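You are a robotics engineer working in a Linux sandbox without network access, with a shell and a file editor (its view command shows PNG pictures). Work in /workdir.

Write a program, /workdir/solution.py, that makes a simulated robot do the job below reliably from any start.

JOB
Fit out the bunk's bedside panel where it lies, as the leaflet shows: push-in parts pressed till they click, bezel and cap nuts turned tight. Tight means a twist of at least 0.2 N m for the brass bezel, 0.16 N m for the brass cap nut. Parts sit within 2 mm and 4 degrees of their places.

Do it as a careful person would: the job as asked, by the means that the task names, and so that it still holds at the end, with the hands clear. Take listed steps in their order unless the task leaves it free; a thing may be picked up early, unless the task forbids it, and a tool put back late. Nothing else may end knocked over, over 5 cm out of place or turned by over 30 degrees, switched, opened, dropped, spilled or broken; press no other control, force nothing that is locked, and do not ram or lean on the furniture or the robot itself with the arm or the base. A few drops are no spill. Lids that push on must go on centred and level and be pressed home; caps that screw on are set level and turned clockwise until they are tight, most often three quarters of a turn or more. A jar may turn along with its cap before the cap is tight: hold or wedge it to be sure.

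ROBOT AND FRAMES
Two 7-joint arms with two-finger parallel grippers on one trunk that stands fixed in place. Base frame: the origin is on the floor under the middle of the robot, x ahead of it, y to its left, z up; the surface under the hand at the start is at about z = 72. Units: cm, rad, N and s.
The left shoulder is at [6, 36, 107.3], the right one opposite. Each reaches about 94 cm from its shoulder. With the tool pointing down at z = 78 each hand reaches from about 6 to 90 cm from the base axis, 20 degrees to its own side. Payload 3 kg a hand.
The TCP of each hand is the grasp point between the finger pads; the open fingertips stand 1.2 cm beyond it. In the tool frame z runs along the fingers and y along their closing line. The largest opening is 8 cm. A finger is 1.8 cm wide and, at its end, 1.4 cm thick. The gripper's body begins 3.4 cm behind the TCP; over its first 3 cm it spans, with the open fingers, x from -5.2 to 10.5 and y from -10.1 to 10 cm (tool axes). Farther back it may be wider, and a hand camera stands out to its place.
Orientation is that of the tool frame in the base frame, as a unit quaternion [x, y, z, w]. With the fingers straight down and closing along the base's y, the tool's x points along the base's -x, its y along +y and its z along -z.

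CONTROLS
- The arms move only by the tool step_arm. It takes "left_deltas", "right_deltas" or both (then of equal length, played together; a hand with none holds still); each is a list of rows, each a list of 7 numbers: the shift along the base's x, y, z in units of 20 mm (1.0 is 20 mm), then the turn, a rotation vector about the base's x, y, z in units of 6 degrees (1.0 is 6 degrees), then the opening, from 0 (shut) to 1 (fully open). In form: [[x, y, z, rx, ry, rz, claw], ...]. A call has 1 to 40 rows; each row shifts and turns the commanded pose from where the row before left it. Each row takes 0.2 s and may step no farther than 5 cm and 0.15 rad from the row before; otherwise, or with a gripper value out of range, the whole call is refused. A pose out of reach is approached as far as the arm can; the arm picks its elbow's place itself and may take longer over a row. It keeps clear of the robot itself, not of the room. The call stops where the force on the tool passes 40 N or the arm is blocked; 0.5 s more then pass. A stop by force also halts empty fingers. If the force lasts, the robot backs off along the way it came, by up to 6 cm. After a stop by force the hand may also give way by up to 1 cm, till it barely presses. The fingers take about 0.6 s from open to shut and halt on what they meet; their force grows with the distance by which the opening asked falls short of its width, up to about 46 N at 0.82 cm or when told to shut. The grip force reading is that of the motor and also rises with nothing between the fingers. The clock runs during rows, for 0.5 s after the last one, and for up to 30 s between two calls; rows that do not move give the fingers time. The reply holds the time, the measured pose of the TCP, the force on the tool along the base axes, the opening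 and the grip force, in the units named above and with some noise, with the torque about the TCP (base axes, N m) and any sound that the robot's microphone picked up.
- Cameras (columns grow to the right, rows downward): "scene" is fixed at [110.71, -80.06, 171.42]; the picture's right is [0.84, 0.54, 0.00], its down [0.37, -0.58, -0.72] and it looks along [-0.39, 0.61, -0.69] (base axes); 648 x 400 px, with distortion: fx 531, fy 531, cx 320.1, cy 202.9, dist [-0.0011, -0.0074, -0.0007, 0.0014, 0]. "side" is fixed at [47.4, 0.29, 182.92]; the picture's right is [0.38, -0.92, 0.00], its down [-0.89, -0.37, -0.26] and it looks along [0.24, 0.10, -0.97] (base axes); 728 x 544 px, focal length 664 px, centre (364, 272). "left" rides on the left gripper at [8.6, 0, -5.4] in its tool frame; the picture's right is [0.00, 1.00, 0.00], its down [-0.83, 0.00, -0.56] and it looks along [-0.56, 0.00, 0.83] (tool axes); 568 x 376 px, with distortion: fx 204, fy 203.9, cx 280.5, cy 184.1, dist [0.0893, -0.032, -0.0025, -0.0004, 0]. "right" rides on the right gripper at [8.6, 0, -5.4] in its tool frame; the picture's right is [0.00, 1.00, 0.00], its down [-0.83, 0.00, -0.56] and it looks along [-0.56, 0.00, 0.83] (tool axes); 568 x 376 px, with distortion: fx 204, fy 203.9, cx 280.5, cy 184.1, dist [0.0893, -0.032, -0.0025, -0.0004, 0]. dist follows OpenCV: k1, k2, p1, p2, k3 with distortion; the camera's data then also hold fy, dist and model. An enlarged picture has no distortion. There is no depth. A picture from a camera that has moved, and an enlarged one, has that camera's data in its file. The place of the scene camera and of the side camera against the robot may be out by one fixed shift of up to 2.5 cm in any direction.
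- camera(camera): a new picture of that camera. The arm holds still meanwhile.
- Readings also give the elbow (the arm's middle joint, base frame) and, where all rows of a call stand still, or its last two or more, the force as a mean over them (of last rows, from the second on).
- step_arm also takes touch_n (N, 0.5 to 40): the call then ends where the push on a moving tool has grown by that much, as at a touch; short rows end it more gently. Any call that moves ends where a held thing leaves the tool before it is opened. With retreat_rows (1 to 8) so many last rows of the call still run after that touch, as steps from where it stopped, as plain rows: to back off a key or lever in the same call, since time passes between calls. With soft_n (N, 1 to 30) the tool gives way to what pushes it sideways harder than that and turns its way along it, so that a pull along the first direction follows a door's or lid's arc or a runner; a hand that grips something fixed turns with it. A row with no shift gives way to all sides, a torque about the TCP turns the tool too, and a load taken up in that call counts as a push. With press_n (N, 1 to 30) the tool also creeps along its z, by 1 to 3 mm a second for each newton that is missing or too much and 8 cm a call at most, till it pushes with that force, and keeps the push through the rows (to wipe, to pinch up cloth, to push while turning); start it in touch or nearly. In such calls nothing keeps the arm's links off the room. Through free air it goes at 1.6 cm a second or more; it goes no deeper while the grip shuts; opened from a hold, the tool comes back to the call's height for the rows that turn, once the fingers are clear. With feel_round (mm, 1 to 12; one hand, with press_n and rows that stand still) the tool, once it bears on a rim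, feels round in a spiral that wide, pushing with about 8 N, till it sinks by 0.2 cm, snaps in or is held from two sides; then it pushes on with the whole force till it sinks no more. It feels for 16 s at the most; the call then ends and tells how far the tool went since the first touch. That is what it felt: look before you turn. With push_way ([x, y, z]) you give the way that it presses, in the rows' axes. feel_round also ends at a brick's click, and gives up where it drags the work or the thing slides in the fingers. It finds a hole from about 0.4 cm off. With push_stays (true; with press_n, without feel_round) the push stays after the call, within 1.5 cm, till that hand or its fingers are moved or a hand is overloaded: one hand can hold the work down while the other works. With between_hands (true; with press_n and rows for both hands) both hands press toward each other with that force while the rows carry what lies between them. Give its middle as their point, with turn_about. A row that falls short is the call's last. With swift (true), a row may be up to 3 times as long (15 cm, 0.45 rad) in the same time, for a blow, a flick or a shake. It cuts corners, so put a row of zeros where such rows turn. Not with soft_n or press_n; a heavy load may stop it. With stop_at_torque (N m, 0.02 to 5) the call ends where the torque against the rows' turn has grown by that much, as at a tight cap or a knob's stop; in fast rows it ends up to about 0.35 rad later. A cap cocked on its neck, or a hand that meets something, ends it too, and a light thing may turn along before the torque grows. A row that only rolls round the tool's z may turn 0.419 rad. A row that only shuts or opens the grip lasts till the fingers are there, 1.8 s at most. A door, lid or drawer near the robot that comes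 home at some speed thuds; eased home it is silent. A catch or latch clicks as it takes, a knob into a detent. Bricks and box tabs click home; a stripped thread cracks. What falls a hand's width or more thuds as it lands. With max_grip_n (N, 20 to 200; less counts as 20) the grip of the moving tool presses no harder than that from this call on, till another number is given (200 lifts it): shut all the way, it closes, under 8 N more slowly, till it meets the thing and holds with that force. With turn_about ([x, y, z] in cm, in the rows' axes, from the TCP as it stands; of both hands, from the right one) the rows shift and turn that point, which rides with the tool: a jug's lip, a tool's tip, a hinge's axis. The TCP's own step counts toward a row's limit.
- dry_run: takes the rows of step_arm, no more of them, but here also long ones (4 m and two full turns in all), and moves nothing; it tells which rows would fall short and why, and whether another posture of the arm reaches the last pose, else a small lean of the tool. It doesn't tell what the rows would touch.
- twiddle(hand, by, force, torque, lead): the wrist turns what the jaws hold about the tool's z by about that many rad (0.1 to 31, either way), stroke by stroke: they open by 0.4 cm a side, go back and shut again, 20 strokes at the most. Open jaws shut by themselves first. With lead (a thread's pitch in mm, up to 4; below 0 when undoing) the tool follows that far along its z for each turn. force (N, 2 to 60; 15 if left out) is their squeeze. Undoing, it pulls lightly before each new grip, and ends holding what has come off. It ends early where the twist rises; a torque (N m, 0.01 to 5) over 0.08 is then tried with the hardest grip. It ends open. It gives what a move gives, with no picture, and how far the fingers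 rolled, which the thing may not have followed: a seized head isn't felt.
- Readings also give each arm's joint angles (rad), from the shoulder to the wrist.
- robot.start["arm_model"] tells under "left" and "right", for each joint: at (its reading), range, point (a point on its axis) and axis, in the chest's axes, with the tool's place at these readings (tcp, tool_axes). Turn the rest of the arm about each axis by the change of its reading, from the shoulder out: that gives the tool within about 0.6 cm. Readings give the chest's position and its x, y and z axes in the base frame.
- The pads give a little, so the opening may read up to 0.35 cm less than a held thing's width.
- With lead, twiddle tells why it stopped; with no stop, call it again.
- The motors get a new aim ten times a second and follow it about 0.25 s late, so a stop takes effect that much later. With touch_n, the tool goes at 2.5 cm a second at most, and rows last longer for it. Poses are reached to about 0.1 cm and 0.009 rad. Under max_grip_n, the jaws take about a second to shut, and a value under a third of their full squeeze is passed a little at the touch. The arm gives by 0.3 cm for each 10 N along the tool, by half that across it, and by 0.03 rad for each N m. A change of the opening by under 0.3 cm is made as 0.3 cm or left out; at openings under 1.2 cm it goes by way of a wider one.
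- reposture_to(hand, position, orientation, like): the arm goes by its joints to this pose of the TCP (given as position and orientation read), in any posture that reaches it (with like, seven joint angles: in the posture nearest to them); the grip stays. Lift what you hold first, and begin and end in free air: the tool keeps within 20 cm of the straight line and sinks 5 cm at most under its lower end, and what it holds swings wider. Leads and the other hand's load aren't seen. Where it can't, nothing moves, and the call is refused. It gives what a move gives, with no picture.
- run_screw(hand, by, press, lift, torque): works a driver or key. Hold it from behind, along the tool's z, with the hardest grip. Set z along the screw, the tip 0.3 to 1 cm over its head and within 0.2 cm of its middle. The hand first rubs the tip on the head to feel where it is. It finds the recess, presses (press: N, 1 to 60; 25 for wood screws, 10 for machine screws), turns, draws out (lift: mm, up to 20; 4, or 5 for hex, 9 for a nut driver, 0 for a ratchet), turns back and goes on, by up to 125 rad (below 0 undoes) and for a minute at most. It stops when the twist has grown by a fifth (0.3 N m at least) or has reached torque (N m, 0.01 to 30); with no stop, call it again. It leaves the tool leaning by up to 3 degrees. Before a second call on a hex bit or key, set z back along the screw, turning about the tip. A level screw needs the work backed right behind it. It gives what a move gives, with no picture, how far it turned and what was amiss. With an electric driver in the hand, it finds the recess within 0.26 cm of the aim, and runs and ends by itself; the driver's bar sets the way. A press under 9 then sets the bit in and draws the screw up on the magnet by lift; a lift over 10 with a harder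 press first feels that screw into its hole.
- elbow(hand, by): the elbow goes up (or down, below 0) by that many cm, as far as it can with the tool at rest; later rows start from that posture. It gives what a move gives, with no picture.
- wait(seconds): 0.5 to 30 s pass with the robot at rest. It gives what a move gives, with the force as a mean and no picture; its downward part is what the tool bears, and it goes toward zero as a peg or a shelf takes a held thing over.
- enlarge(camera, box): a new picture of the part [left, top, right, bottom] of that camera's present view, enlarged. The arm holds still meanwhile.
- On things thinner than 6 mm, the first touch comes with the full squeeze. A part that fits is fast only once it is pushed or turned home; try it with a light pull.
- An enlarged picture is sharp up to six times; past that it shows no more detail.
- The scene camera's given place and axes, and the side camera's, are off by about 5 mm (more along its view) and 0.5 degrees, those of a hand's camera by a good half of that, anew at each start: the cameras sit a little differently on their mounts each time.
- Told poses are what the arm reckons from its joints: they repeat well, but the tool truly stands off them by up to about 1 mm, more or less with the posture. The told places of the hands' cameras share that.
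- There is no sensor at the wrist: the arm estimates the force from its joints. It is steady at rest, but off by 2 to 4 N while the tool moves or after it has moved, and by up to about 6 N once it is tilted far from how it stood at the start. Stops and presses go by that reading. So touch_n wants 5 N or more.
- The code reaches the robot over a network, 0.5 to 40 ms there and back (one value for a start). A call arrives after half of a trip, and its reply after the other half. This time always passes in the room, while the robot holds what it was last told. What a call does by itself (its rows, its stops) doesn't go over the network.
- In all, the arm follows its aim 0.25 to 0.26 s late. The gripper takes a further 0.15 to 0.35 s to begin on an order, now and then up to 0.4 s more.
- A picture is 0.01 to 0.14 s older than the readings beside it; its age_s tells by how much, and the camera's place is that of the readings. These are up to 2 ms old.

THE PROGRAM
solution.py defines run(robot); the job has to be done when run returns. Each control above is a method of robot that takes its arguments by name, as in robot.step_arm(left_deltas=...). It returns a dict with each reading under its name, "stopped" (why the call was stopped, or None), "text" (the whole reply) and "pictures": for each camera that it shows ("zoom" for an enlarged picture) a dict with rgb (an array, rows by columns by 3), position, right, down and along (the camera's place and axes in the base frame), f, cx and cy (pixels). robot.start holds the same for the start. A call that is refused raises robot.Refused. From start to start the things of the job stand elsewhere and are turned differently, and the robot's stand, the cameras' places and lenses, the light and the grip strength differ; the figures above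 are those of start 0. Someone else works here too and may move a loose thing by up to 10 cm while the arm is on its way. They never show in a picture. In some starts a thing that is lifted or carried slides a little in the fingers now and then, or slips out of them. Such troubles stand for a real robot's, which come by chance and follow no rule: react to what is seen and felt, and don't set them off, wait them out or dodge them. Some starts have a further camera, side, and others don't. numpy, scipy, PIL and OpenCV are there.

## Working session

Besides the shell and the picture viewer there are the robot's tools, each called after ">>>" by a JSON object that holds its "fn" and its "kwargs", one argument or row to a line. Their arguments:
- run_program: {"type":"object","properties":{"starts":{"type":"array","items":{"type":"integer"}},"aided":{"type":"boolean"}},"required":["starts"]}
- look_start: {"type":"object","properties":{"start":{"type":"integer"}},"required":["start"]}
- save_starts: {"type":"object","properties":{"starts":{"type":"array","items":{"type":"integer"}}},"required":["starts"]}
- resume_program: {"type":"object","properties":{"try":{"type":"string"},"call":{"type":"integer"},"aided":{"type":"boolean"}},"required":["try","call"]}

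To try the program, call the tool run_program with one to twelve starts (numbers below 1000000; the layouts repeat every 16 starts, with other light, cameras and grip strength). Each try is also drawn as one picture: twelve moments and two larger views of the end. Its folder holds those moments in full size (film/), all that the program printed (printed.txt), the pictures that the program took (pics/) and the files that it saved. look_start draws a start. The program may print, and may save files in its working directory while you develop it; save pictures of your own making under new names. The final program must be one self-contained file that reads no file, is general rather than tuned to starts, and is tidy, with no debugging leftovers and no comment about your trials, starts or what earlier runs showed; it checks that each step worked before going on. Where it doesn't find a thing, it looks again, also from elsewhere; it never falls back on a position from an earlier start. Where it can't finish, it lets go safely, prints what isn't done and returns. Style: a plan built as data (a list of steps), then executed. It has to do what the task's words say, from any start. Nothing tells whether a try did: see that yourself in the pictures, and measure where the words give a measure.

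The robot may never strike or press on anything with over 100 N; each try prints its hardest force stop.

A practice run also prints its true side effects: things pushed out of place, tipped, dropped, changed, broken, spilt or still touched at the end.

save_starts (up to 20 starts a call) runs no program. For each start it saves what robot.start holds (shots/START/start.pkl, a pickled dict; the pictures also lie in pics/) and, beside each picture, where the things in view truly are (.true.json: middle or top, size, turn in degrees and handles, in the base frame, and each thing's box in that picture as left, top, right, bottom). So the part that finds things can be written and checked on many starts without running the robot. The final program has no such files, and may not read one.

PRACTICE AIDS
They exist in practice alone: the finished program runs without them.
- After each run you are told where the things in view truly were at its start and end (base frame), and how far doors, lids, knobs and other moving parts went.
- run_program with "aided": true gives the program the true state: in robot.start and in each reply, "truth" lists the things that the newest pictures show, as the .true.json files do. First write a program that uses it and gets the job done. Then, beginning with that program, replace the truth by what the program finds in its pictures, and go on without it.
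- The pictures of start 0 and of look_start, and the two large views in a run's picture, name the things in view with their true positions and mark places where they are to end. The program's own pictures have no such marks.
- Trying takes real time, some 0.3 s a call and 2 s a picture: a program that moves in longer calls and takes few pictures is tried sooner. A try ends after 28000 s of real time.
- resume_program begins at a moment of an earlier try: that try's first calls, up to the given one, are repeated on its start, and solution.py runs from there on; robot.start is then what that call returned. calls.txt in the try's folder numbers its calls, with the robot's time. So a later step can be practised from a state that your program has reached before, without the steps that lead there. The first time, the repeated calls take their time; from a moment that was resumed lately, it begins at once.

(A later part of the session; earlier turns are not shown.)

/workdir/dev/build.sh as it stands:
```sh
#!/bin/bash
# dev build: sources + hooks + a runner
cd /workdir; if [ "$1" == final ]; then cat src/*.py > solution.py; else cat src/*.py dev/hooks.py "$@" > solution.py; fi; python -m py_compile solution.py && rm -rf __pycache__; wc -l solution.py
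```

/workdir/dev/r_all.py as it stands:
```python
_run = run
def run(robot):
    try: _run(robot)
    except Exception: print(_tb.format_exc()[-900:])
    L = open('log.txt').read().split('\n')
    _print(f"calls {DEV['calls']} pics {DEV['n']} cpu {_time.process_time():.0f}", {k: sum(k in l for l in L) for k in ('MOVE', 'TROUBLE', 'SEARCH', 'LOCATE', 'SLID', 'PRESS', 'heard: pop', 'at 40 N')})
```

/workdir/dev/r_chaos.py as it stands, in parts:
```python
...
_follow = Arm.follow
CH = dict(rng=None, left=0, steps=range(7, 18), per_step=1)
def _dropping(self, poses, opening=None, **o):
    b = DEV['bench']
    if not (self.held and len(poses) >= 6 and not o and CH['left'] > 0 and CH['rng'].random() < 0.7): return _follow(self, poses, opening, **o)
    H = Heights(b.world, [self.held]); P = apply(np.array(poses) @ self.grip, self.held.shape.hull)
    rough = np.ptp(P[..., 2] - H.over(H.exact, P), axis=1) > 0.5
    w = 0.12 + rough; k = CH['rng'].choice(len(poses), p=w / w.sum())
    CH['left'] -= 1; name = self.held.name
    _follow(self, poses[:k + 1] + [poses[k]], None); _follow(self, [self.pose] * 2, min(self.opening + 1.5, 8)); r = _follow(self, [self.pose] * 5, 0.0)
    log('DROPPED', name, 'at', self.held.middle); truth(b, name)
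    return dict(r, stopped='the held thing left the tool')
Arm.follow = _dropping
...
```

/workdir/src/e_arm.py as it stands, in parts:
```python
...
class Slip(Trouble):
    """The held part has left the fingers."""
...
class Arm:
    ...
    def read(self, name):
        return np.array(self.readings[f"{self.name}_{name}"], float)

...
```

```bash
cd /workdir && python - <<'E'
p='dev/r_chaos.py'; s=open(p).read()
s=s.replace("    return dict(r, stopped='the held thing left the tool')","    self.held = None; raise Slip(f'the {name} slipped out of the fingers')")
s=s.replace("steps=range(7, 18)","steps=range(13, 18)")
open(p,'w').write(s)
E
cat dev/hooks.py | head -80; dev/build.sh dev/r_all.py
```

```text
# ===== DEV HOOKS =====
import pickle as _pickle, time as _time, os as _os, traceback as _tb
from PIL import Image as _Image
np.set_printoptions(precision=2, suppress=True, linewidth=200)
DEV = dict(n=0, calls=0, bench=None, tag='', verbose=True)
_print = print
_logf = open('log.txt', 'w', buffering=1)
def log(*a): _print(*a, file=_logf)
def print(*a): _print(*a); log(*a)
def _f(T): return f"{T[:3,3]} y{swing_and_yaw(T)[1]:.1f} t{-np.degrees(np.arcsin(np.clip(T[2,0],-1,1))):.1f} r{np.degrees(np.arcsin(np.clip(T[2,1],-1,1))):.1f}"
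_call = Arm.call
def _logged(self, control, **k):
    r = _call(self, control, **k); DEV['calls'] += 1
    opts = {a: b for a, b in k.items() if not a.endswith('deltas')}
    rows = len(k.get(self.name + '_deltas', []))
    extra = [l.replace("the commanded pose now lies on the row's line, as far along as the tool got","").replace("the force on the tool changed by as much as was asked","TOUCH") for l in r["text"].split("\n") if not l.split(":")[0].strip().startswith(("left_", "right_", "chest", "clock", "left joints", "right joints", "stops so far"))]
    if control != 'enlarge' or 'heard' in r['text']: log(f"   #{DEV['calls']} {r['clock']:.0f}s {self.name[0]} {control[:4]}{rows} {opts or ''} -> {_f(self.pose)} w{self.opening:.2f} F{self.read('contact_force')} M{self.read('wrist_torque')}", '|'.join(extra)[:420])
    return r
Arm.call = _logged
_picture = Arm.picture
def _saved(self, box):
    v = _picture(self, box); DEV['n'] += 1; v.number = DEV['n']
    name = f"v{DEV['n']:03d}"
    _Image.fromarray(v.rgb).save(name + '.png')
    w = DEV['bench'].world
    _pickle.dump(dict(arm=self.name, focal=v.focal, centre=v.centre, tool=v.tool, opening=self.opening, mount=self.mount, table_rgb=self.table_rgb,
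                      held=w.parts.index(self.held) if self.held else None, grip=self.grip, table_z=w.table_z, tag=DEV['tag'],
                      fixtures={k: getattr(w, k).pose for k in ('panel', 'jig', 'rack', 'block', 'leaflet')},
                      parts=[(p.pose, p.fitted) for p in w.parts], truth=self.readings.get('truth')), open(name + '.pkl', 'wb'))
    log(f"   #{DEV['calls']} {name} {self.name[0]} zoom{v.focal/204:.1f} {DEV['tag']}")
    return v
Arm.picture = _saved
_best = Fitter.best
def _best_logged(self):
    f = _best(self)
    if DEV['verbose']: log(f"      fit {[b.name for b in self.bodies][:2]} views{[getattr(v,'number',0) for v in self.views]} shift{f.twist[:3]} turn{np.degrees(f.twist[3:6])} q{f.quality:.2f} len{f.length:.0f}", f.twist[6:9] if len(f.twist) > 6 else '')
    return f
Fitter.best = _best_logged
_identify = identify
def identify(scan, blob, names):
    DEV['verbose'] = False; t = _time.process_time()
    m = _identify(scan, blob, names); DEV['verbose'] = True
    log(f"      identify {list(HUES)[blob.hue]} {blob.area:.0f} at{blob.middle}:", m and f"{m.name} {apply(m.pose, KINDS[m.name].shape.middle)} up{m.pose[2,:3]} x{heading(m.pose[:3,0]):.0f} z{heading(m.pose[:3,2]):.0f} score{m.score:.1f} cover{m.cover:.2f} q{m.quality:.2f} sight{m.in_sight:.2f} good={m.good}", f"{_time.process_time()-t:.1f}s")
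    return m
_init = Bench.__init__
def _init_logged(self, robot):
    _init(self, robot); DEV['bench'] = self
Bench.__init__ = _init_logged
def dump_state(bench, name):
    w = bench.world
    _pickle.dump(dict(calls=DEV['calls'], n=DEV['n'], table_z=w.table_z, fixtures={k: getattr(w, k).pose for k in ('panel', 'jig', 'rack', 'block', 'leaflet')},
        parts=[(p.pose, p.fitted) for p in w.parts], readings={k: v for k, v in bench.arms[0].readings.items() if k != 'pictures'},
        arms=[{k: getattr(a, k) for k in ('lens', 'told_offset', 'mount', 'table_rgb', 'asked', 'parked', 'shoulder', 'name', 'side')} for a in bench.arms]), open(name + '.state', 'wb'))
    log('STATE', name, 'after call', DEV['calls'])
def load_state(cls, robot, path):
    d = _pickle.load(open(path, 'rb')); b = cls.__new__(cls); b.world = w = World(); b.arms = []; b.catches = []; b.unfinished = None; w.table_z = d['table_z']
    DEV.update(calls=d['calls'], n=d['n'], bench=b)
    for k, T in d['fixtures'].items(): getattr(w, k).pose = T
    for p, (T, f) in zip(w.parts, d['parts']): p.pose, p.step = T, min([s for s in PLAN if s.part == p.name], key=lambda s: norm((w.panel.pose @ s.seat - T)[:3, 3])) if f else None
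    for a in d['arms']:
        arm = Arm.__new__(Arm); arm.__dict__.update(a, robot=robot, readings=d['readings'], catches=b.catches, held=None, grip=None, strayed=False); b.arms.append(arm)
    return b
def list_parts(w):
    for k in ('panel', 'rack', 'block', 'leaflet'): T = getattr(w, k).pose; log('  ', k, T[:3, 3], round(float(heading(T[:3, 0])), 1))
    for p in w.parts: log('  ', p.name, None if p.pose is None else f"{p.middle} up{p.pose[2,:3]} x{heading(p.pose[:3,0]):.0f} z{heading(p.pose[:3,2]):.0f}")
def describe(m,p):
    return f"{m.arm.name[0]} g{m.grasp[:3,3]} w{m.width:.2f} | {_f(p.pose@m.grasp)} -> {'SEAT' if m.place.step else 'DRAG' if not m.width else 'block' if m.place.host else 'put'} {_f(m.goal@m.grasp)} cost {m.cost:.1f}{' ROUGH' if m.rough else ''}"
def do_steps(b, first, last=18):
    for n in range(first, last): b.complete(PLAN[n:])
def _wrap(cls, name, before=None, after=None):
    f = getattr(cls, name)
    def g(self, *a, **k):
        if before: before(self, *a, **k)
        try: r = f(self, *a, **k)
        except Trouble as t:
            if not getattr(t, 'seen', False): log('TROUBLE in', name, ':', t); t.seen = True
            raise
        if after: after(self, r, *a, **k)
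2431 solution.py
```

>>> {"fn": "run_program", "kwargs": {
  "starts": [56,48,50,53,55,58,60,61]
}}

```text
start 56: the program ran to its end; ended at 1920 s after 796 calls; force stops 1, the hardest at 40 N; side effects: none; picture: runs/034_start56/film.png
truly, at the start (base frame, cm): opal lens middle [67.4, 41.2, 72.6], turned -117.0 degrees; ledge board middle [83.4, 33.5, 74.9], turned -90.0 degrees; book bar middle [56.2, 14.3, 72.5], turned 84.0 degrees; light can middle [62.6, 33.2, 73.9], turned -91.0 degrees; lamp module middle [62.7, 49.6, 73.4], turned 60.0 degrees; brass bezel middle [93.4, 41.1, 73.5], turned 11.0 degrees; mounting frame middle [57.0, -29.1, 73.7], turned -100.0 degrees; rocker insert middle [69.6, -33.0, 72.8], turned -86.0 degrees; charging insert middle [57.1, -16.3, 73.0], turned -80.0 degrees; dimmer insert middle [86.5, -23.0, 73.2], turned -137.0 degrees; switch cover middle [71.8, -47.3, 72.6], turned 106.0 degrees; dimmer knob middle [63.5, -35.9, 72.8], turned -129.0 degrees; left ledge bracket middle [75.9, 38.5, 76.7], turned -90.0 degrees; brass cap nut middle [69.0, -21.9, 72.9], turned -124.0 degrees; right ledge bracket middle [75.9, 28.5, 76.7], turned -90.0 degrees; brass cap nut middle [92.5, -34.2, 72.9], turned -155.0 degrees
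truly, at the end (base frame, cm): opal lens middle [76.9, 11.9, 77.4], turned -54.0 degrees; ledge board middle [63.2, 6.6, 77.6], turned -90.0 degrees; book bar middle [67.2, 6.5, 80.6], turned 90.0 degrees; light can middle [76.9, 11.9, 74.6], turned -74.0 degrees; lamp module middle [76.9, 11.9, 76.1], turned -27.0 degrees; brass bezel middle [76.9, 11.9, 76.9], turned 45.0 degrees; mounting frame middle [77.4, -7.6, 74.2], turned -90.0 degrees; rocker insert middle [77.4, -4.6, 75.4], turned -90.0 degrees; charging insert middle [77.4, -7.4, 75.4], turned -90.0 degrees; dimmer insert middle [77.4, -10.5, 75.9], turned -90.0 degrees; switch cover middle [77.4, -7.6, 75.7], turned -90.0 degrees; dimmer knob middle [77.4, -10.5, 77.6], turned -109.0 degrees; left ledge bracket middle [65.2, 16.4, 78.0], turned -90.0 degrees; brass cap nut middle [67.2, 16.4, 82.0], turned -163.0 degrees; right ledge bracket middle [65.2, -3.6, 78.0], turned -90.0 degrees; brass cap nut middle [67.2, -3.6, 82.0], turned -16.0 degrees
The panel is fitted out.
calls 796 pics 178 cpu 423 {'MOVE': 35, 'TROUBLE': 2, 'SEARCH': 0, 'LOCATE': 2, 'SLID': 0, 'PRESS': 0, 'heard: pop': 1, 'at 40 N': 1}

start 48: the program ran to its end; ended at 1752 s after 760 calls; force stops 0; side effects: none; picture: runs/034_start48/film.png
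truly, at the start (base frame, cm): opal lens middle [58.6, 42.6, 72.6], turned -104.0 degrees; ledge board middle [83.4, 38.5, 74.9], turned -90.0 degrees; book bar middle [56.7, 7.1, 72.5], turned 81.0 degrees; light can middle [67.7, 53.1, 73.9], turned -85.0 degrees; lamp module middle [90.2, 36.6, 73.4], turned 118.0 degrees; brass bezel middle [58.5, 33.9, 73.5], turned -46.0 degrees; mounting frame middle [63.4, -19.8, 73.7], turned 95.0 degrees; rocker insert middle [88.7, -9.1, 72.8], turned 8.0 degrees; charging insert middle [56.7, -28.8, 73.0], turned 135.0 degrees; dimmer insert middle [87.4, -22.7, 73.2], turned 33.0 degrees; switch cover middle [65.4, -34.6, 72.6], turned -88.0 degrees; dimmer knob middle [56.8, -36.3, 72.8], turned 116.0 degrees; left ledge bracket middle [75.9, 43.5, 76.7], turned -90.0 degrees; brass cap nut middle [85.6, -29.9, 72.9], turned 103.0 degrees; right ledge bracket middle [75.9, 33.5, 76.7], turned -90.0 degrees; brass cap nut middle [55.3, -9.9, 72.9], turned 173.0 degrees
truly, at the end (base frame, cm): opal lens middle [76.9, 17.0, 77.5], turned -170.0 degrees; ledge board middle [63.2, 11.7, 77.6], turned -90.0 degrees; book bar middle [67.2, 11.5, 80.6], turned 90.0 degrees; light can middle [76.9, 17.0, 74.6], turned -127.0 degrees; lamp module middle [76.9, 17.0, 76.2], turned 55.0 degrees; brass bezel middle [76.9, 17.0, 76.9], turned -88.0 degrees; mounting frame middle [77.4, -2.5, 74.2], turned -90.0 degrees; rocker insert middle [77.4, 0.5, 75.4], turned -90.0 degrees; charging insert middle [77.4, -2.3, 75.4], turned -90.0 degrees; dimmer insert middle [77.4, -5.4, 75.9], turned -90.0 degrees; switch cover middle [77.4, -2.5, 75.7], turned -90.0 degrees; dimmer knob middle [77.4, -5.4, 77.6], turned -139.0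 degrees; left ledge bracket middle [65.2, 21.5, 78.0], turned -90.0 degrees; brass cap nut middle [67.2, 1.5, 82.0], turned -22.0 degrees; right ledge bracket middle [65.2, 1.5, 78.0], turned -90.0 degrees; brass cap nut middle [67.2, 21.5, 82.0], turned 131.0 degrees
The panel is fitted out.
calls 760 pics 181 cpu 280 {'MOVE': 30, 'TROUBLE': 2, 'SEARCH': 1, 'LOCATE': 2, 'SLID': 0, 'PRESS': 0, 'heard: pop': 0, 'at 40 N': 0}

start 50: the program ran to its end; ended at 1803 s after 773 calls; force stops 0; side effects: none; picture: runs/034_start50/film.png
truly, at the start (base frame, cm): opal lens middle [65.9, 32.0, 72.6], turned -111.0 degrees; ledge board middle [83.4, 38.5, 74.9], turned -90.0 degrees; book bar middle [55.2, -0.7, 72.5], turned -90.0 degrees; light can middle [58.0, 34.0, 73.9], turned 3.0 degrees; lamp module middle [76.4, 53.9, 73.4], turned 16.0 degrees; brass bezel middle [62.2, 45.8, 73.5], turned 13.0 degrees; mounting frame middle [56.0, -24.7, 73.7], turned -80.0 degrees; rocker insert middle [87.9, -18.1, 72.8], turned 126.0 degrees; charging insert middle [57.7, -14.7, 73.0], turned 178.0 degrees; dimmer insert middle [87.8, -6.0, 73.2], turned 156.0 degrees; switch cover middle [65.1, -23.6, 72.6], turned -83.0 degrees; dimmer knob middle [87.6, -32.1, 72.8], turned 90.0 degrees; left ledge bracket middle [75.9, 43.5, 76.7], turned -90.0 degrees; brass cap nut middle [87.7, -38.0, 72.9], turned 88.0 degrees; right ledge bracket middle [75.9, 33.5, 76.7], turned -90.0 degrees; brass cap nut middle [77.1, -33.1, 72.9], turned 178.0 degrees
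truly, at the end (base frame, cm): opal lens middle [76.9, 17.0, 77.4], turned 37.0 degrees; ledge board middle [63.2, 11.6, 77.6], turned -90.0 degrees; book bar middle [67.2, 11.4, 80.6], turned -90.0 degrees; light can middle [76.9, 16.9, 74.6], turned -122.0 degrees; lamp module middle [76.9, 16.9, 76.1], turned -54.0 degrees; brass bezel middle [76.9, 16.9, 76.9], turned -64.0 degrees; mounting frame middle [77.4, -2.6, 74.2], turned -90.0 degrees; rocker insert middle [77.4, 0.4, 75.4], turned -90.0 degrees; charging insert middle [77.4, -2.4, 75.4], turned -90.0 degrees; dimmer insert middle [77.4, -5.5, 75.9], turned -90.0 degrees; switch cover middle [77.4, -2.6, 75.7], turned -90.0 degrees; dimmer knob middle [77.4, -5.5, 77.6], turned 106.0 degrees; left ledge bracket middle [65.2, 21.4, 78.0], turned -90.0 degrees; brass cap nut middle [67.2, 1.4, 82.0], turned 171.0 degrees; right ledge bracket middle [65.2, 1.4, 78.0], turned -90.0 degrees; brass cap nut middle [67.2, 21.4, 82.0], turned -158.0 degrees
The panel is fitted out.
calls 773 pics 173 cpu 270 {'MOVE': 31, 'TROUBLE': 1, 'SEARCH': 0, 'LOCATE': 1, 'SLID': 1, 'PRESS': 0, 'heard: pop': 1, 'at 40 N': 0}

start 53: the program ran to its end; ended at 1707 s after 716 calls; force stops 1, the hardest at 40 N; side effects: none; picture: runs/034_start53/film.png
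truly, at the start (base frame, cm): opal lens middle [61.5, 20.7, 72.6], turned -71.0 degrees; ledge board middle [83.4, 23.5, 74.9], turned -90.0 degrees; book bar middle [56.4, -12.3, 72.5], turned -96.0 degrees; light can middle [92.1, 17.8, 73.9], turned 33.0 degrees; lamp module middle [69.6, 38.2, 73.4], turned 156.0 degrees; brass bezel middle [82.3, 40.3, 73.5], turned 65.0 degrees; mounting frame middle [56.8, -41.1, 73.7], turned -88.0 degrees; rocker insert middle [65.3, -50.6, 72.8], turned 87.0 degrees; charging insert middle [72.5, -33.0, 73.0], turned 62.0 degrees; dimmer insert middle [59.9, -52.3, 73.2], turned 75.0 degrees; switch cover middle [74.4, -58.2, 72.6], turned 39.0 degrees; dimmer knob middle [75.1, -48.5, 72.8], turned 147.0 degrees; left ledge bracket middle [75.9, 28.5, 76.7], turned -90.0 degrees; brass cap nut middle [69.7, -38.4, 72.9], turned 77.0 degrees; right ledge bracket middle [75.9, 18.5, 76.7], turned -90.0 degrees; brass cap nut middle [90.9, -38.2, 72.9], turned 171.0 degrees
truly, at the end (base frame, cm): opal lens middle [76.8, 2.2, 77.4], turned -127.0 degrees; ledge board middle [63.2, -3.3, 77.6], turned -90.0 degrees; book bar middle [67.2, -3.4, 80.6], turned -90.0 degrees; light can middle [76.9, 2.1, 74.6], turned 35.0 degrees; lamp module middle [76.9, 2.1, 76.1], turned 80.0 degrees; brass bezel middle [76.9, 2.1, 76.9], turned 107.0 degrees; mounting frame middle [77.4, -17.4, 74.2], turned -90.0 degrees; rocker insert middle [77.4, -14.4, 75.4], turned -90.0 degrees; charging insert middle [77.4, -17.2, 75.4], turned -90.0 degrees; dimmer insert middle [77.4, -20.3, 75.9], turned -90.0 degrees; switch cover middle [77.4, -17.4, 75.7], turned -90.0 degrees; dimmer knob middle [77.4, -20.3, 77.6], turned 162.0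 degrees; left ledge bracket middle [65.2, 6.5, 78.0], turned -90.0 degrees; brass cap nut middle [67.2, 6.6, 82.0], turned 129.0 degrees; right ledge bracket middle [65.2, -13.5, 78.0], turned -90.0 degrees; brass cap nut middle [67.2, -13.5, 82.0], turned -140.0 degrees
The panel is fitted out.
calls 716 pics 161 cpu 225 {'MOVE': 27, 'TROUBLE': 0, 'SEARCH': 0, 'LOCATE': 0, 'SLID': 0, 'PRESS': 1, 'heard: pop': 2, 'at 40 N': 1}

start 55: the program ran to its end; ended at 1733 s after 759 calls; force stops 2, the hardest at 42 N; side effects: none; picture: runs/034_start55/film.png
truly, at the start (base frame, cm): opal lens middle [90.5, 35.6, 72.6], turned -49.0 degrees; ledge board middle [83.4, 38.5, 74.9], turned -90.0 degrees; book bar middle [56.3, 9.1, 72.5], turned -92.0 degrees; light can middle [61.7, 50.2, 73.9], turned -112.0 degrees; lamp module middle [56.4, 24.5, 73.4], turned -96.0 degrees; brass bezel middle [62.0, 34.3, 73.5], turned -172.0 degrees; mounting frame middle [59.0, -43.2, 73.7], turned 33.0 degrees; rocker insert middle [57.9, -23.0, 72.8], turned -9.0 degrees; charging insert middle [70.1, -38.4, 73.0], turned 12.0 degrees; dimmer insert middle [60.2, -33.4, 73.2], turned -153.0 degrees; switch cover middle [78.8, -39.0, 72.6], turned -90.0 degrees; dimmer knob middle [62.9, -25.7, 72.8], turned 148.0 degrees; left ledge bracket middle [75.9, 43.5, 76.7], turned -90.0 degrees; brass cap nut middle [56.2, -11.7, 72.9], turned 126.0 degrees; right ledge bracket middle [75.9, 33.5, 76.7], turned -90.0 degrees; brass cap nut middle [63.2, -20.6, 72.9], turned 144.0 degrees
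truly, at the end (base frame, cm): opal lens middle [76.8, 17.1, 77.5], turned 120.0 degrees; ledge board middle [63.2, 11.7, 77.6], turned -90.0 degrees; book bar middle [67.2, 11.7, 80.6], turned -90.0 degrees; light can middle [76.9, 17.1, 74.6], turned 127.0 degrees; lamp module middle [76.8, 17.1, 76.2], turned 102.0 degrees; brass bezel middle [76.9, 17.1, 76.9], turned 13.0 degrees; mounting frame middle [77.4, -2.4, 74.2], turned -90.0 degrees; rocker insert middle [77.4, 0.6, 75.4], turned -90.0 degrees; charging insert middle [77.4, -2.2, 75.4], turned -90.0 degrees; dimmer insert middle [77.4, -5.3, 75.9], turned -90.0 degrees; switch cover middle [77.4, -2.4, 75.7], turned -90.0 degrees; dimmer knob middle [77.4, -5.3, 77.6], turned -167.0 degrees; left ledge bracket middle [65.2, 21.6, 78.0], turned -90.0 degrees; brass cap nut middle [67.2, 21.6, 82.0], turned 76.0 degrees; right ledge bracket middle [65.2, 1.6, 78.0], turned -90.0 degrees; brass cap nut middle [67.2, 1.6, 82.0], turned 177.0 degrees
The panel is fitted out.
calls 759 pics 174 cpu 237 {'MOVE': 29, 'TROUBLE': 3, 'SEARCH': 0, 'LOCATE': 3, 'SLID': 0, 'PRESS': 1, 'heard: pop': 1, 'at 40 N': 0}

start 58: the program ran to its end; ended at 1608 s after 670 calls; force stops 0; side effects: none; picture: runs/034_start58/film.png
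truly, at the start (base frame, cm): opal lens middle [55.6, 18.1, 72.6], turned -23.0 degrees; ledge board middle [83.4, 28.5, 74.9], turned -90.0 degrees; book bar middle [57.9, -6.8, 72.5], turned -91.0 degrees; light can middle [61.6, 28.5, 73.9], turned -26.0 degrees; lamp module middle [63.5, 19.7, 73.4], turned -92.0 degrees; brass bezel middle [74.9, 46.0, 73.5], turned 178.0 degrees; mounting frame middle [62.5, -56.4, 73.7], turned 35.0 degrees; rocker insert middle [74.1, -26.9, 72.8], turned 92.0 degrees; charging insert middle [55.8, -26.0, 73.0], turned 77.0 degrees; dimmer insert middle [88.9, -31.3, 73.2], turned 55.0 degrees; switch cover middle [63.3, -30.8, 72.6], turned -95.0 degrees; dimmer knob middle [78.6, -43.5, 72.8], turned -123.0 degrees; left ledge bracket middle [75.9, 33.5, 76.7], turned -90.0 degrees; brass cap nut middle [53.6, -50.5, 72.9], turned 4.0 degrees; right ledge bracket middle [75.9, 23.5, 76.7], turned -90.0 degrees; brass cap nut middle [77.5, -49.0, 72.9], turned -110.0 degrees
truly, at the end (base frame, cm): opal lens middle [77.0, 7.1, 77.5], turned -158.0 degrees; ledge board middle [63.3, 1.6, 77.6], turned -90.0 degrees; book bar middle [67.3, 1.6, 80.6], turned -90.0 degrees; light can middle [77.1, 7.1, 74.6], turned -96.0 degrees; lamp module middle [77.1, 7.1, 76.2], turned -97.0 degrees; brass bezel middle [77.1, 7.1, 76.9], turned 163.0 degrees; mounting frame middle [77.6, -12.4, 74.2], turned -90.0 degrees; rocker insert middle [77.6, -9.4, 75.4], turned -90.0 degrees; charging insert middle [77.6, -12.2, 75.4], turned -90.0 degrees; dimmer insert middle [77.5, -15.3, 75.9], turned -90.0 degrees; switch cover middle [77.6, -12.4, 75.7], turned -90.0 degrees; dimmer knob middle [77.5, -15.3, 77.6], turned -139.0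 degrees; left ledge bracket middle [65.3, 11.6, 78.0], turned -90.0 degrees; brass cap nut middle [67.3, -8.4, 82.0], turned 31.0 degrees; right ledge bracket middle [65.3, -8.4, 78.0], turned -90.0 degrees; brass cap nut middle [67.3, 11.6, 82.0], turned -118.0 degrees
The panel is fitted out.
calls 670 pics 156 cpu 203 {'MOVE': 25, 'TROUBLE': 1, 'SEARCH': 0, 'LOCATE': 2, 'SLID': 1, 'PRESS': 1, 'heard: pop': 1, 'at 40 N': 0}

start 60: the program ran to its end; ended at 1640 s after 700 calls; force stops 0; side effects: none; picture: runs/034_start60/film.png
truly, at the start (base frame, cm): opal lens middle [78.8, 44.6, 72.6], turned 3.0 degrees; ledge board middle [83.4, 28.5, 74.9], turned -90.0 degrees; book bar middle [56.8, 8.0, 72.5], turned -87.0 degrees; light can middle [62.5, 26.9, 73.9], turned -85.0 degrees; lamp module middle [58.7, 38.7, 73.4], turned -78.0 degrees; brass bezel middle [67.1, 42.9, 73.5], turned -180.0 degrees; mounting frame middle [60.3, -31.3, 73.7], turned -79.0 degrees; rocker insert middle [66.0, -50.9, 72.8], turned 55.0 degrees; charging insert middle [88.5, -45.8, 73.0], turned 96.0 degrees; dimmer insert middle [74.6, -53.4, 73.2], turned 40.0 degrees; switch cover middle [64.5, -43.2, 72.6], turned 14.0 degrees; dimmer knob middle [54.3, -25.5, 72.8], turned -5.0 degrees; left ledge bracket middle [75.9, 33.5, 76.7], turned -90.0 degrees; brass cap nut middle [90.1, -36.6, 72.9], turned -39.0 degrees; right ledge bracket middle [75.9, 23.5, 76.7], turned -90.0 degrees; brass cap nut middle [53.9, -18.3, 72.9], turned 45.0 degrees
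truly, at the end (base frame, cm): opal lens middle [76.9, 7.1, 77.4], turned 148.0 degrees; ledge board middle [63.1, 1.6, 77.6], turned -90.0 degrees; book bar middle [67.1, 1.7, 80.6], turned -90.0 degrees; light can middle [76.9, 7.1, 74.6], turned 119.0 degrees; lamp module middle [76.9, 7.1, 76.1], turned 157.0 degrees; brass bezel middle [76.9, 7.1, 76.9], turned 101.0 degrees; mounting frame middle [77.4, -12.4, 74.2], turned -90.0 degrees; rocker insert middle [77.4, -9.4, 75.4], turned -90.0 degrees; charging insert middle [77.4, -12.2, 75.4], turned -90.0 degrees; dimmer insert middle [77.4, -15.3, 75.9], turned -90.0 degrees; switch cover middle [77.4, -12.4, 75.7], turned -90.0 degrees; dimmer knob middle [77.4, -15.3, 77.6], turned 145.0 degrees; left ledge bracket middle [65.2, 11.6, 78.0], turned -90.0 degrees; brass cap nut middle [67.2, -8.4, 82.0], turned 66.0 degrees; right ledge bracket middle [65.2, -8.4, 78.0], turned -90.0 degrees; brass cap nut middle [67.2, 11.6, 82.0], turned 24.0 degrees
The panel is fitted out.
calls 700 pics 163 cpu 226 {'MOVE': 27, 'TROUBLE': 1, 'SEARCH': 0, 'LOCATE': 1, 'SLID': 0, 'PRESS': 0, 'heard: pop': 1, 'at 40 N': 0}

start 61: the program ran to its end; ended at 1651 s after 682 calls; force stops 2, the hardest at 40 N; side effects: none; picture: runs/034_start61/film.png
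truly, at the start (base frame, cm): opal lens middle [60.3, 45.2, 72.6], turned 104.0 degrees; ledge board middle [83.4, 28.5, 74.9], turned -90.0 degrees; book bar middle [55.8, -7.3, 72.5], turned -101.0 degrees; light can middle [56.3, 14.1, 73.9], turned -85.0 degrees; lamp module middle [66.5, 25.2, 73.4], turned 121.0 degrees; brass bezel middle [57.5, 24.6, 73.5], turned -71.0 degrees; mounting frame middle [56.3, -27.6, 73.7], turned -92.0 degrees; rocker insert middle [75.1, -42.6, 72.8], turned 62.0 degrees; charging insert middle [81.6, -49.4, 73.0], turned 178.0 degrees; dimmer insert middle [57.7, -50.1, 73.2], turned -31.0 degrees; switch cover middle [91.4, -30.0, 72.6], turned 178.0 degrees; dimmer knob middle [56.9, -40.6, 72.8], turned 3.0 degrees; left ledge bracket middle [75.9, 33.5, 76.7], turned -90.0 degrees; brass cap nut middle [64.7, -47.9, 72.9], turned 44.0 degrees; right ledge bracket middle [75.9, 23.5, 76.7], turned -90.0 degrees; brass cap nut middle [72.9, -26.9, 72.9], turned 169.0 degrees
truly, at the end (base frame, cm): opal lens middle [76.8, 7.2, 77.4], turned 23.0 degrees; ledge board middle [63.2, 1.6, 77.6], turned -90.0 degrees; book bar middle [67.2, 1.6, 80.6], turned -90.0 degrees; light can middle [76.9, 7.1, 74.6], turned -106.0 degrees; lamp module middle [76.9, 7.1, 76.1], turned -5.0 degrees; brass bezel middle [76.9, 7.1, 76.9], turned 2.0 degrees; mounting frame middle [77.4, -12.4, 74.2], turned -90.0 degrees; rocker insert middle [77.4, -9.4, 75.4], turned -90.0 degrees; charging insert middle [77.4, -12.2, 75.4], turned -90.0 degrees; dimmer insert middle [77.4, -15.3, 75.9], turned -90.0 degrees; switch cover middle [77.4, -12.4, 75.7], turned -90.0 degrees; dimmer knob middle [77.4, -15.3, 77.6], turned 46.0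 degrees; left ledge bracket middle [65.2, 11.6, 78.0], turned -90.0 degrees; brass cap nut middle [67.2, -8.4, 82.0], turned 49.0 degrees; right ledge bracket middle [65.2, -8.4, 78.0], turned -90.0 degrees; brass cap nut middle [67.2, 11.6, 82.0], turned 173.0 degrees
The panel is fitted out.
calls 682 pics 163 cpu 271 {'MOVE': 29, 'TROUBLE': 1, 'SEARCH': 0, 'LOCATE': 1, 'SLID': 0, 'PRESS': 0, 'heard: pop': 1, 'at 40 N': 2}
```

View /workdir/runs/034_start50/film.png

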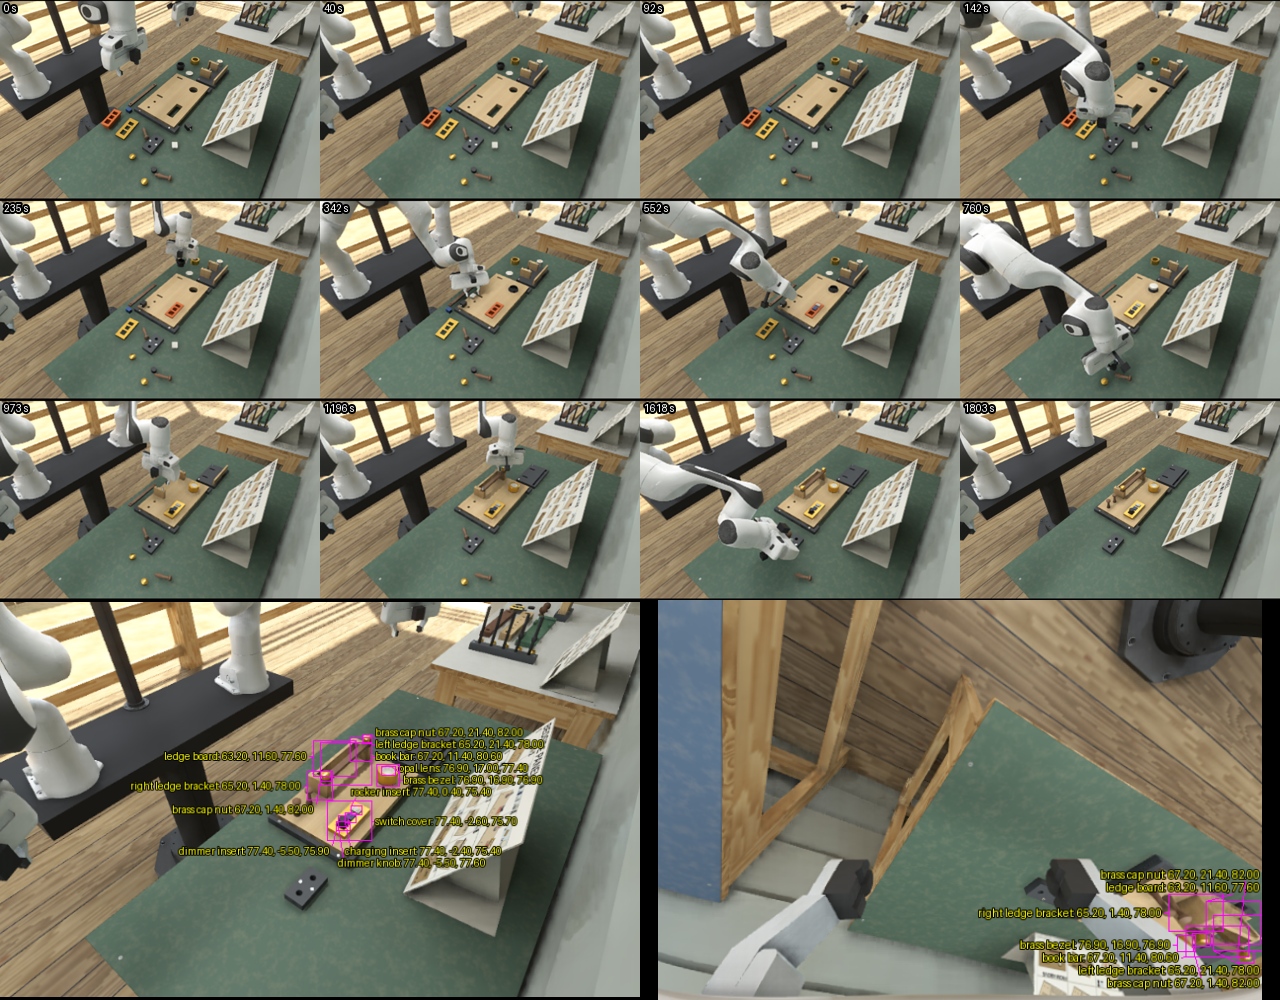

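```bash
cd /workdir && cat src/b_parts.py; ls runs/034_start50 | grep -v '^v[0-9]' | tr '\n' ' '
```

```text
# ---------------------------------------------- the things of the job, in cm

LAMP_AT, SWITCH_AT = (5.0, 10.5), (5.5, -9.0)
MORTISES_AT = (-6.75, 15.0), (-6.75, -5.0)
PEG_HOLES_AT = (-6.2, -10.0), (-6.2, -15.0)
POCKETS = (-3.02, 1.6, 2.4), (-0.21, 2.0, 2.0), (2.9, 2.38, 2.38)
PANEL_HEIGHT = 3.15


def bore(r, z0, z1, at=(0, 0), lead=0.1):
    """A round hole with a lead-in at its top."""
    return [disc(r, z0, z1 - lead, at, cut=True), disc(r, z1 - lead, z1, at, r + lead, cut=True, creases=False)]


def pin(z0, z1, at=(0, 0)):
    return [disc(0.3, z0, z1 - 0.08, at), disc(0.3, z1 - 0.08, z1, at, 0.22)]


def insert(sx, sy, *more):
    return Shape(box(sx, sy, 0, 0.12, foot=0.12), box(sx, sy, 0.12, 2.9), *more, spacing=0.1)


PANEL = Shape(box(22, 36, -1.9, 0), *bore(2.33, -1.9, 0, LAMP_AT), box(3.54, 9.34, -1.9, 0, SWITCH_AT, cut=True),
              *[box(3.65, 1.045, -1.4, 0, at, cut=True) for at in MORTISES_AT],
              *[piece for at in PEG_HOLES_AT for piece in bore(0.61, -1.4, 0, at)], spacing=0.25)
JIG = Shape(box(25, 4.4, 0, 2.2, (0, 17.4)), box(25, 4.4, 0, 2.2, (0, -17.4)), spacing=1)
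RACK = Shape(box(12, 21, 0, 1.9), spacing=0.5)
RACK_SLOTS = {"left ledge bracket": placed(-3, 5, 1.9, -90), "right ledge bracket": placed(-3, -5, 1.9, -90),
              "ledge board": placed(4.5, 0, 0.4, -90)}
BLOCK = Shape(box(5, 9, 0, 1.8), *bore(0.64, 0.4, 1.8, (0, 2.4)), *bore(0.64, 0.4, 1.8, (0, -2.4)))
LEAFLET = Shape(Piece(False, (14.1, 0), 0, 26.5, (14.1, 21.25), (0.05, 21.25)), spacing=1)


@dataclass(eq=False)
class Kind:
    """What a part looks like, how it can lie and how it can be held."""
    shape: Shape
    colour: str
    ups: list           # the directions of its own that can point up when it lies; the usual one first
    pinches: list       # (closing line, points for the TCP), with the widest opening where that is limited
    round: bool = False
    alike: list = field(default_factory=list)     # turns after which it fits just as well
    mistakes: list = field(default_factory=list)  # motions after which it only looks nearly the same

    @cached_property
    def rests(self):
        """Its poses on a surface at height 0, with its middle over the origin."""
        rests = []
        for up in unit(self.ups):
            R = turn(np.cross(up, Z) if abs(up[2]) < 1 else X, angle_between(up, Z))
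            x, y, _ = R @ self.shape.middle
            rests.append(pose((-x, -y, -(self.shape.hull @ up).min()), R))
        return rests


def turned(shape, colour, heights, ups, offsets=(0, 0.6), end_offsets=(0, 0.4, 0.8)):
    pinches = [(Y, grid(offsets, [0], heights)), (Z, grid(end_offsets, [0], [shape.middle[2]]))]
    return Kind(shape, colour, ups, pinches, round=True)


def boxy(shape, colour, ups, mistakes=()):
    offsets = np.array([-0.9, -0.45, 0, 0.45, 0.9])
    heights = [1.45, 1.8, 2.3, 2.8, 3.3]
    pinches = [(Y, grid(offsets, [0], heights)), (X, grid([0], offsets, heights)),
               (Z, grid(offsets, offsets, [shape.middle[2]]))]
    return Kind(shape, colour, ups, pinches, mistakes=mistakes)


def bracket(side):
    shape = Shape(box(1.0, 3.6, -1.4, -1.25, foot=0.12), box(1.0, 3.6, -1.25, 0), box(1.8, 6.5, 0, 5),
                  box(0.7, 1.09, 0, 5, (0.55 * side, -2), cut=True), disc(0.3, 5, 7, (0, 2)))
    pinches = [(X, grid([0], [-0.4, 0.4], [2.5, 3.8, 4.5])), (Y, grid([-0.85, 0, 0.85], [0], [2.5, 3.8, 4.5]))]
    return Kind(shape, "wood", [Z, X, -X, Y, -Y], pinches)


def holed(top, *pieces, depth, room):
    holes = [box(a + room, b + room, top - depth, top, (x, 0), cut=True) for x, a, b in POCKETS]
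    return Shape(*pieces, *holes)


def flipped(z):
    return pose(2 * z * Z, turn(X, 180))


HALF_TURN = [placed(yaw=180)]
KINDS = {
    "light can": turned(
        Shape(disc(2.18, 0, 0.12, top=2.3), disc(2.3, 0.12, 2.4), disc(2.85, 2.4, 2.7), disc(2.3, 2.7, 3.8),
              disc(2.12, 2.0, 3.7, cut=True, creases=False), disc(2.12, 3.7, 3.8, cut=True)),
        "black", [1.4, 1.9, 2.5, 3.0, 3.5, 3.8, 4.1], [Z, -Z, (1, 0, 0.24)]),
    "lamp module": turned(
        Shape(*lathe((0, 1.88), (0.12, 2.0), (2.66, 2.0), (2.78, 1.88)), disc(1.6, 2.78, 2.805), disc(0.68, 2.805, 2.83)),
        "metal", [-0.2, 0.6, 1.4, 2.0, 2.6, 3.1], [Z, -Z, X]),
    "opal lens": turned(
        Shape(disc(2.3, 0, 1.11), disc(2.3, 1.11, 1.3, top=0.8, creases=False), disc(2.12, 0, 0.8, cut=True)),
        "white", [-0.6, -0.3, 0.55, 1.4, 1.55, 1.7], [Z, -Z, X]),
    "brass bezel": turned(
        Shape(disc(2.9, 0, 2.62), disc(2.9, 2.62, 2.97, top=2.7), disc(2.45, 0, 2.7, cut=True),
              disc(1.89, 2.7, 2.97, cut=True)),
        "brass", [0.4, 1.2, 1.8, 2.3], [Z, -Z, X]),
    "dimmer knob": turned(
        Shape(disc(1.1, 0, 1.37), disc(1.1, 1.37, 1.57, top=0.98), disc(0.3, 0, 1.0, cut=True), spacing=0.1),
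        "black", [-0.2, 0.15, 0.8, 1.4, 1.7], [Z, -Z, X]),
    "brass cap nut": turned(
        Shape(disc(0.8, 0, 0.39), disc(1.25, 0.39, 1.39),
              *lathe((1.39, 1.25), (1.62, 0.95), (1.76, 0.55), (1.8, 0.15), creases=False),
              disc(0.31, 0, 1.2, cut=True), spacing=0.1),
        "brass", [0.0, 0.35, 0.9, 1.4, 1.7], [Z, -Z, X]),
    "peg": turned(
        Shape(disc(0.48, 0, 0.12, top=0.6, creases=False), disc(0.6, 0.12, 1.4), disc(0.9, 1.4, 1.8, top=0.88),
              *lathe((1.8, 0.88), (2.4, 0.68), (3.2, 0.6), (4.2, 0.53), (5.4, 0.53), creases=False),
              disc(0.53, 5.4, 5.7, top=1.1, creases=False), disc(1.1, 5.7, 6.2),
              *lathe((6.2, 1.1), (6.47, 0.78), (6.6, 0.35), creases=False), spacing=0.12),
        "brown", [4.0, 5.9, 6.3], [(1, 0, 0.05), Z], (0, 0.45, 0.7, 0.95), (0.5, 0.8, 1.05)),
    "rocker insert": boxy(
        insert(1.6, 2.4, box(1.17, 1.8, 2.9, 3.13), Piece(False, (0, 0), 2.96, 3.13, (0.585, 0), (0.585, 0.9), cut=True)),
        "white", [X, Z, -Z, Y], [flipped(1.5)]),
    "charging insert": boxy(
        insert(2.0, 2.0, *[box(0.93, 0.33, 2.87, 2.9, (0, y), cut=True) for y in (-0.4, 0.4)]),
        "blue", [X, Z, -Z, Y], [flipped(1.45), placed(yaw=90)]),
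    "dimmer insert": boxy(
        insert(2.36, 2.36, *pin(2.9, 3.9)), "black", [X, Z], [flipped(1.45)]),
    "mounting frame": Kind(
        holed(3.4, box(9.3, 3.5, 0, 0.12, foot=0.12), box(9.3, 3.5, 0.12, 2.65),
              box(10.6, 4.4, 2.65, 3.4), depth=2.0, room=0.05),
        "orange", [Z, -Z, (0, 1, 0.17), (0, -1, 0.17), (1, 0, 0.245), (-1, 0, 0.245)],
        [(Y, grid([-3.5, -1.5, 0, 1.5, 3.5], [0], [0.4, 1.5, 2.4, 3.2, 4.05])),
         (Z, grid([-1.6, 1.3], [-1.5, 0, 1.5], [1.7])), (X, grid([4.7], [-0.3, -0.15, 0, 0.15, 0.3], [3.6, 3.9]), 0.7)]),
    "switch cover": Kind(
        holed(1.17, box(11.6, 5.2, 0, 1.17), box(10.75, 4.55, 0, 0.89, cut=True), depth=0.28, room=0.17),
        "brass", [Z, -Z, X, -X],
        [(Y, grid([-3.5, -1.5, 0, 1.5, 3.5], [0], [-0.6, -0.3, 1.4, 1.55, 1.7])),
         (X, grid([5.0], [-0.3, -0.15, 0, 0.15, 0.3], [1.45, 1.7]), 0.7)]),
    "left ledge bracket": bracket(1),
    "right ledge bracket": bracket(-1),
    "ledge board": Kind(
        Shape(box(19.3, 1.0, 0, 5.0), spacing=0.25), "wood", [Z, Y, X],
        [(Y, grid([-7, -2.5, 0, 2.5, 7], [0], [2.5, 3.5, 4.3])), (Z, grid([-7, 0, 7], [-1.15, -0.9, 0.9, 1.15], [2.5]))],
        alike=HALF_TURN),
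    "book bar": Kind(
        Shape(box(22.4, 1.8, 0, 1.0), *bore(0.34, 0, 1, (10, 0)), *bore(0.34, 0, 1, (-10, 0))),
        "brown", [Z, Y],
        [(Y, grid([-9, -7, -5, -3, 0, 3, 5, 7, 9], [0], [-0.4, 0.5, 1.4, 1.6])),
         (Z, grid([-3, 0, 3], [-0.7, 0, 0.7], [0.5]))],
        alike=HALF_TURN),
}
calls.txt film film.png log.txt pics printed.txt s0.state s1.state s10.state s11.state s12.state s13.state s14.state s15.state s16.state s17.state s18.state s2.state s3.state s4.state s5.state s6.state s7.state s8.state s9.state solution.py 
```

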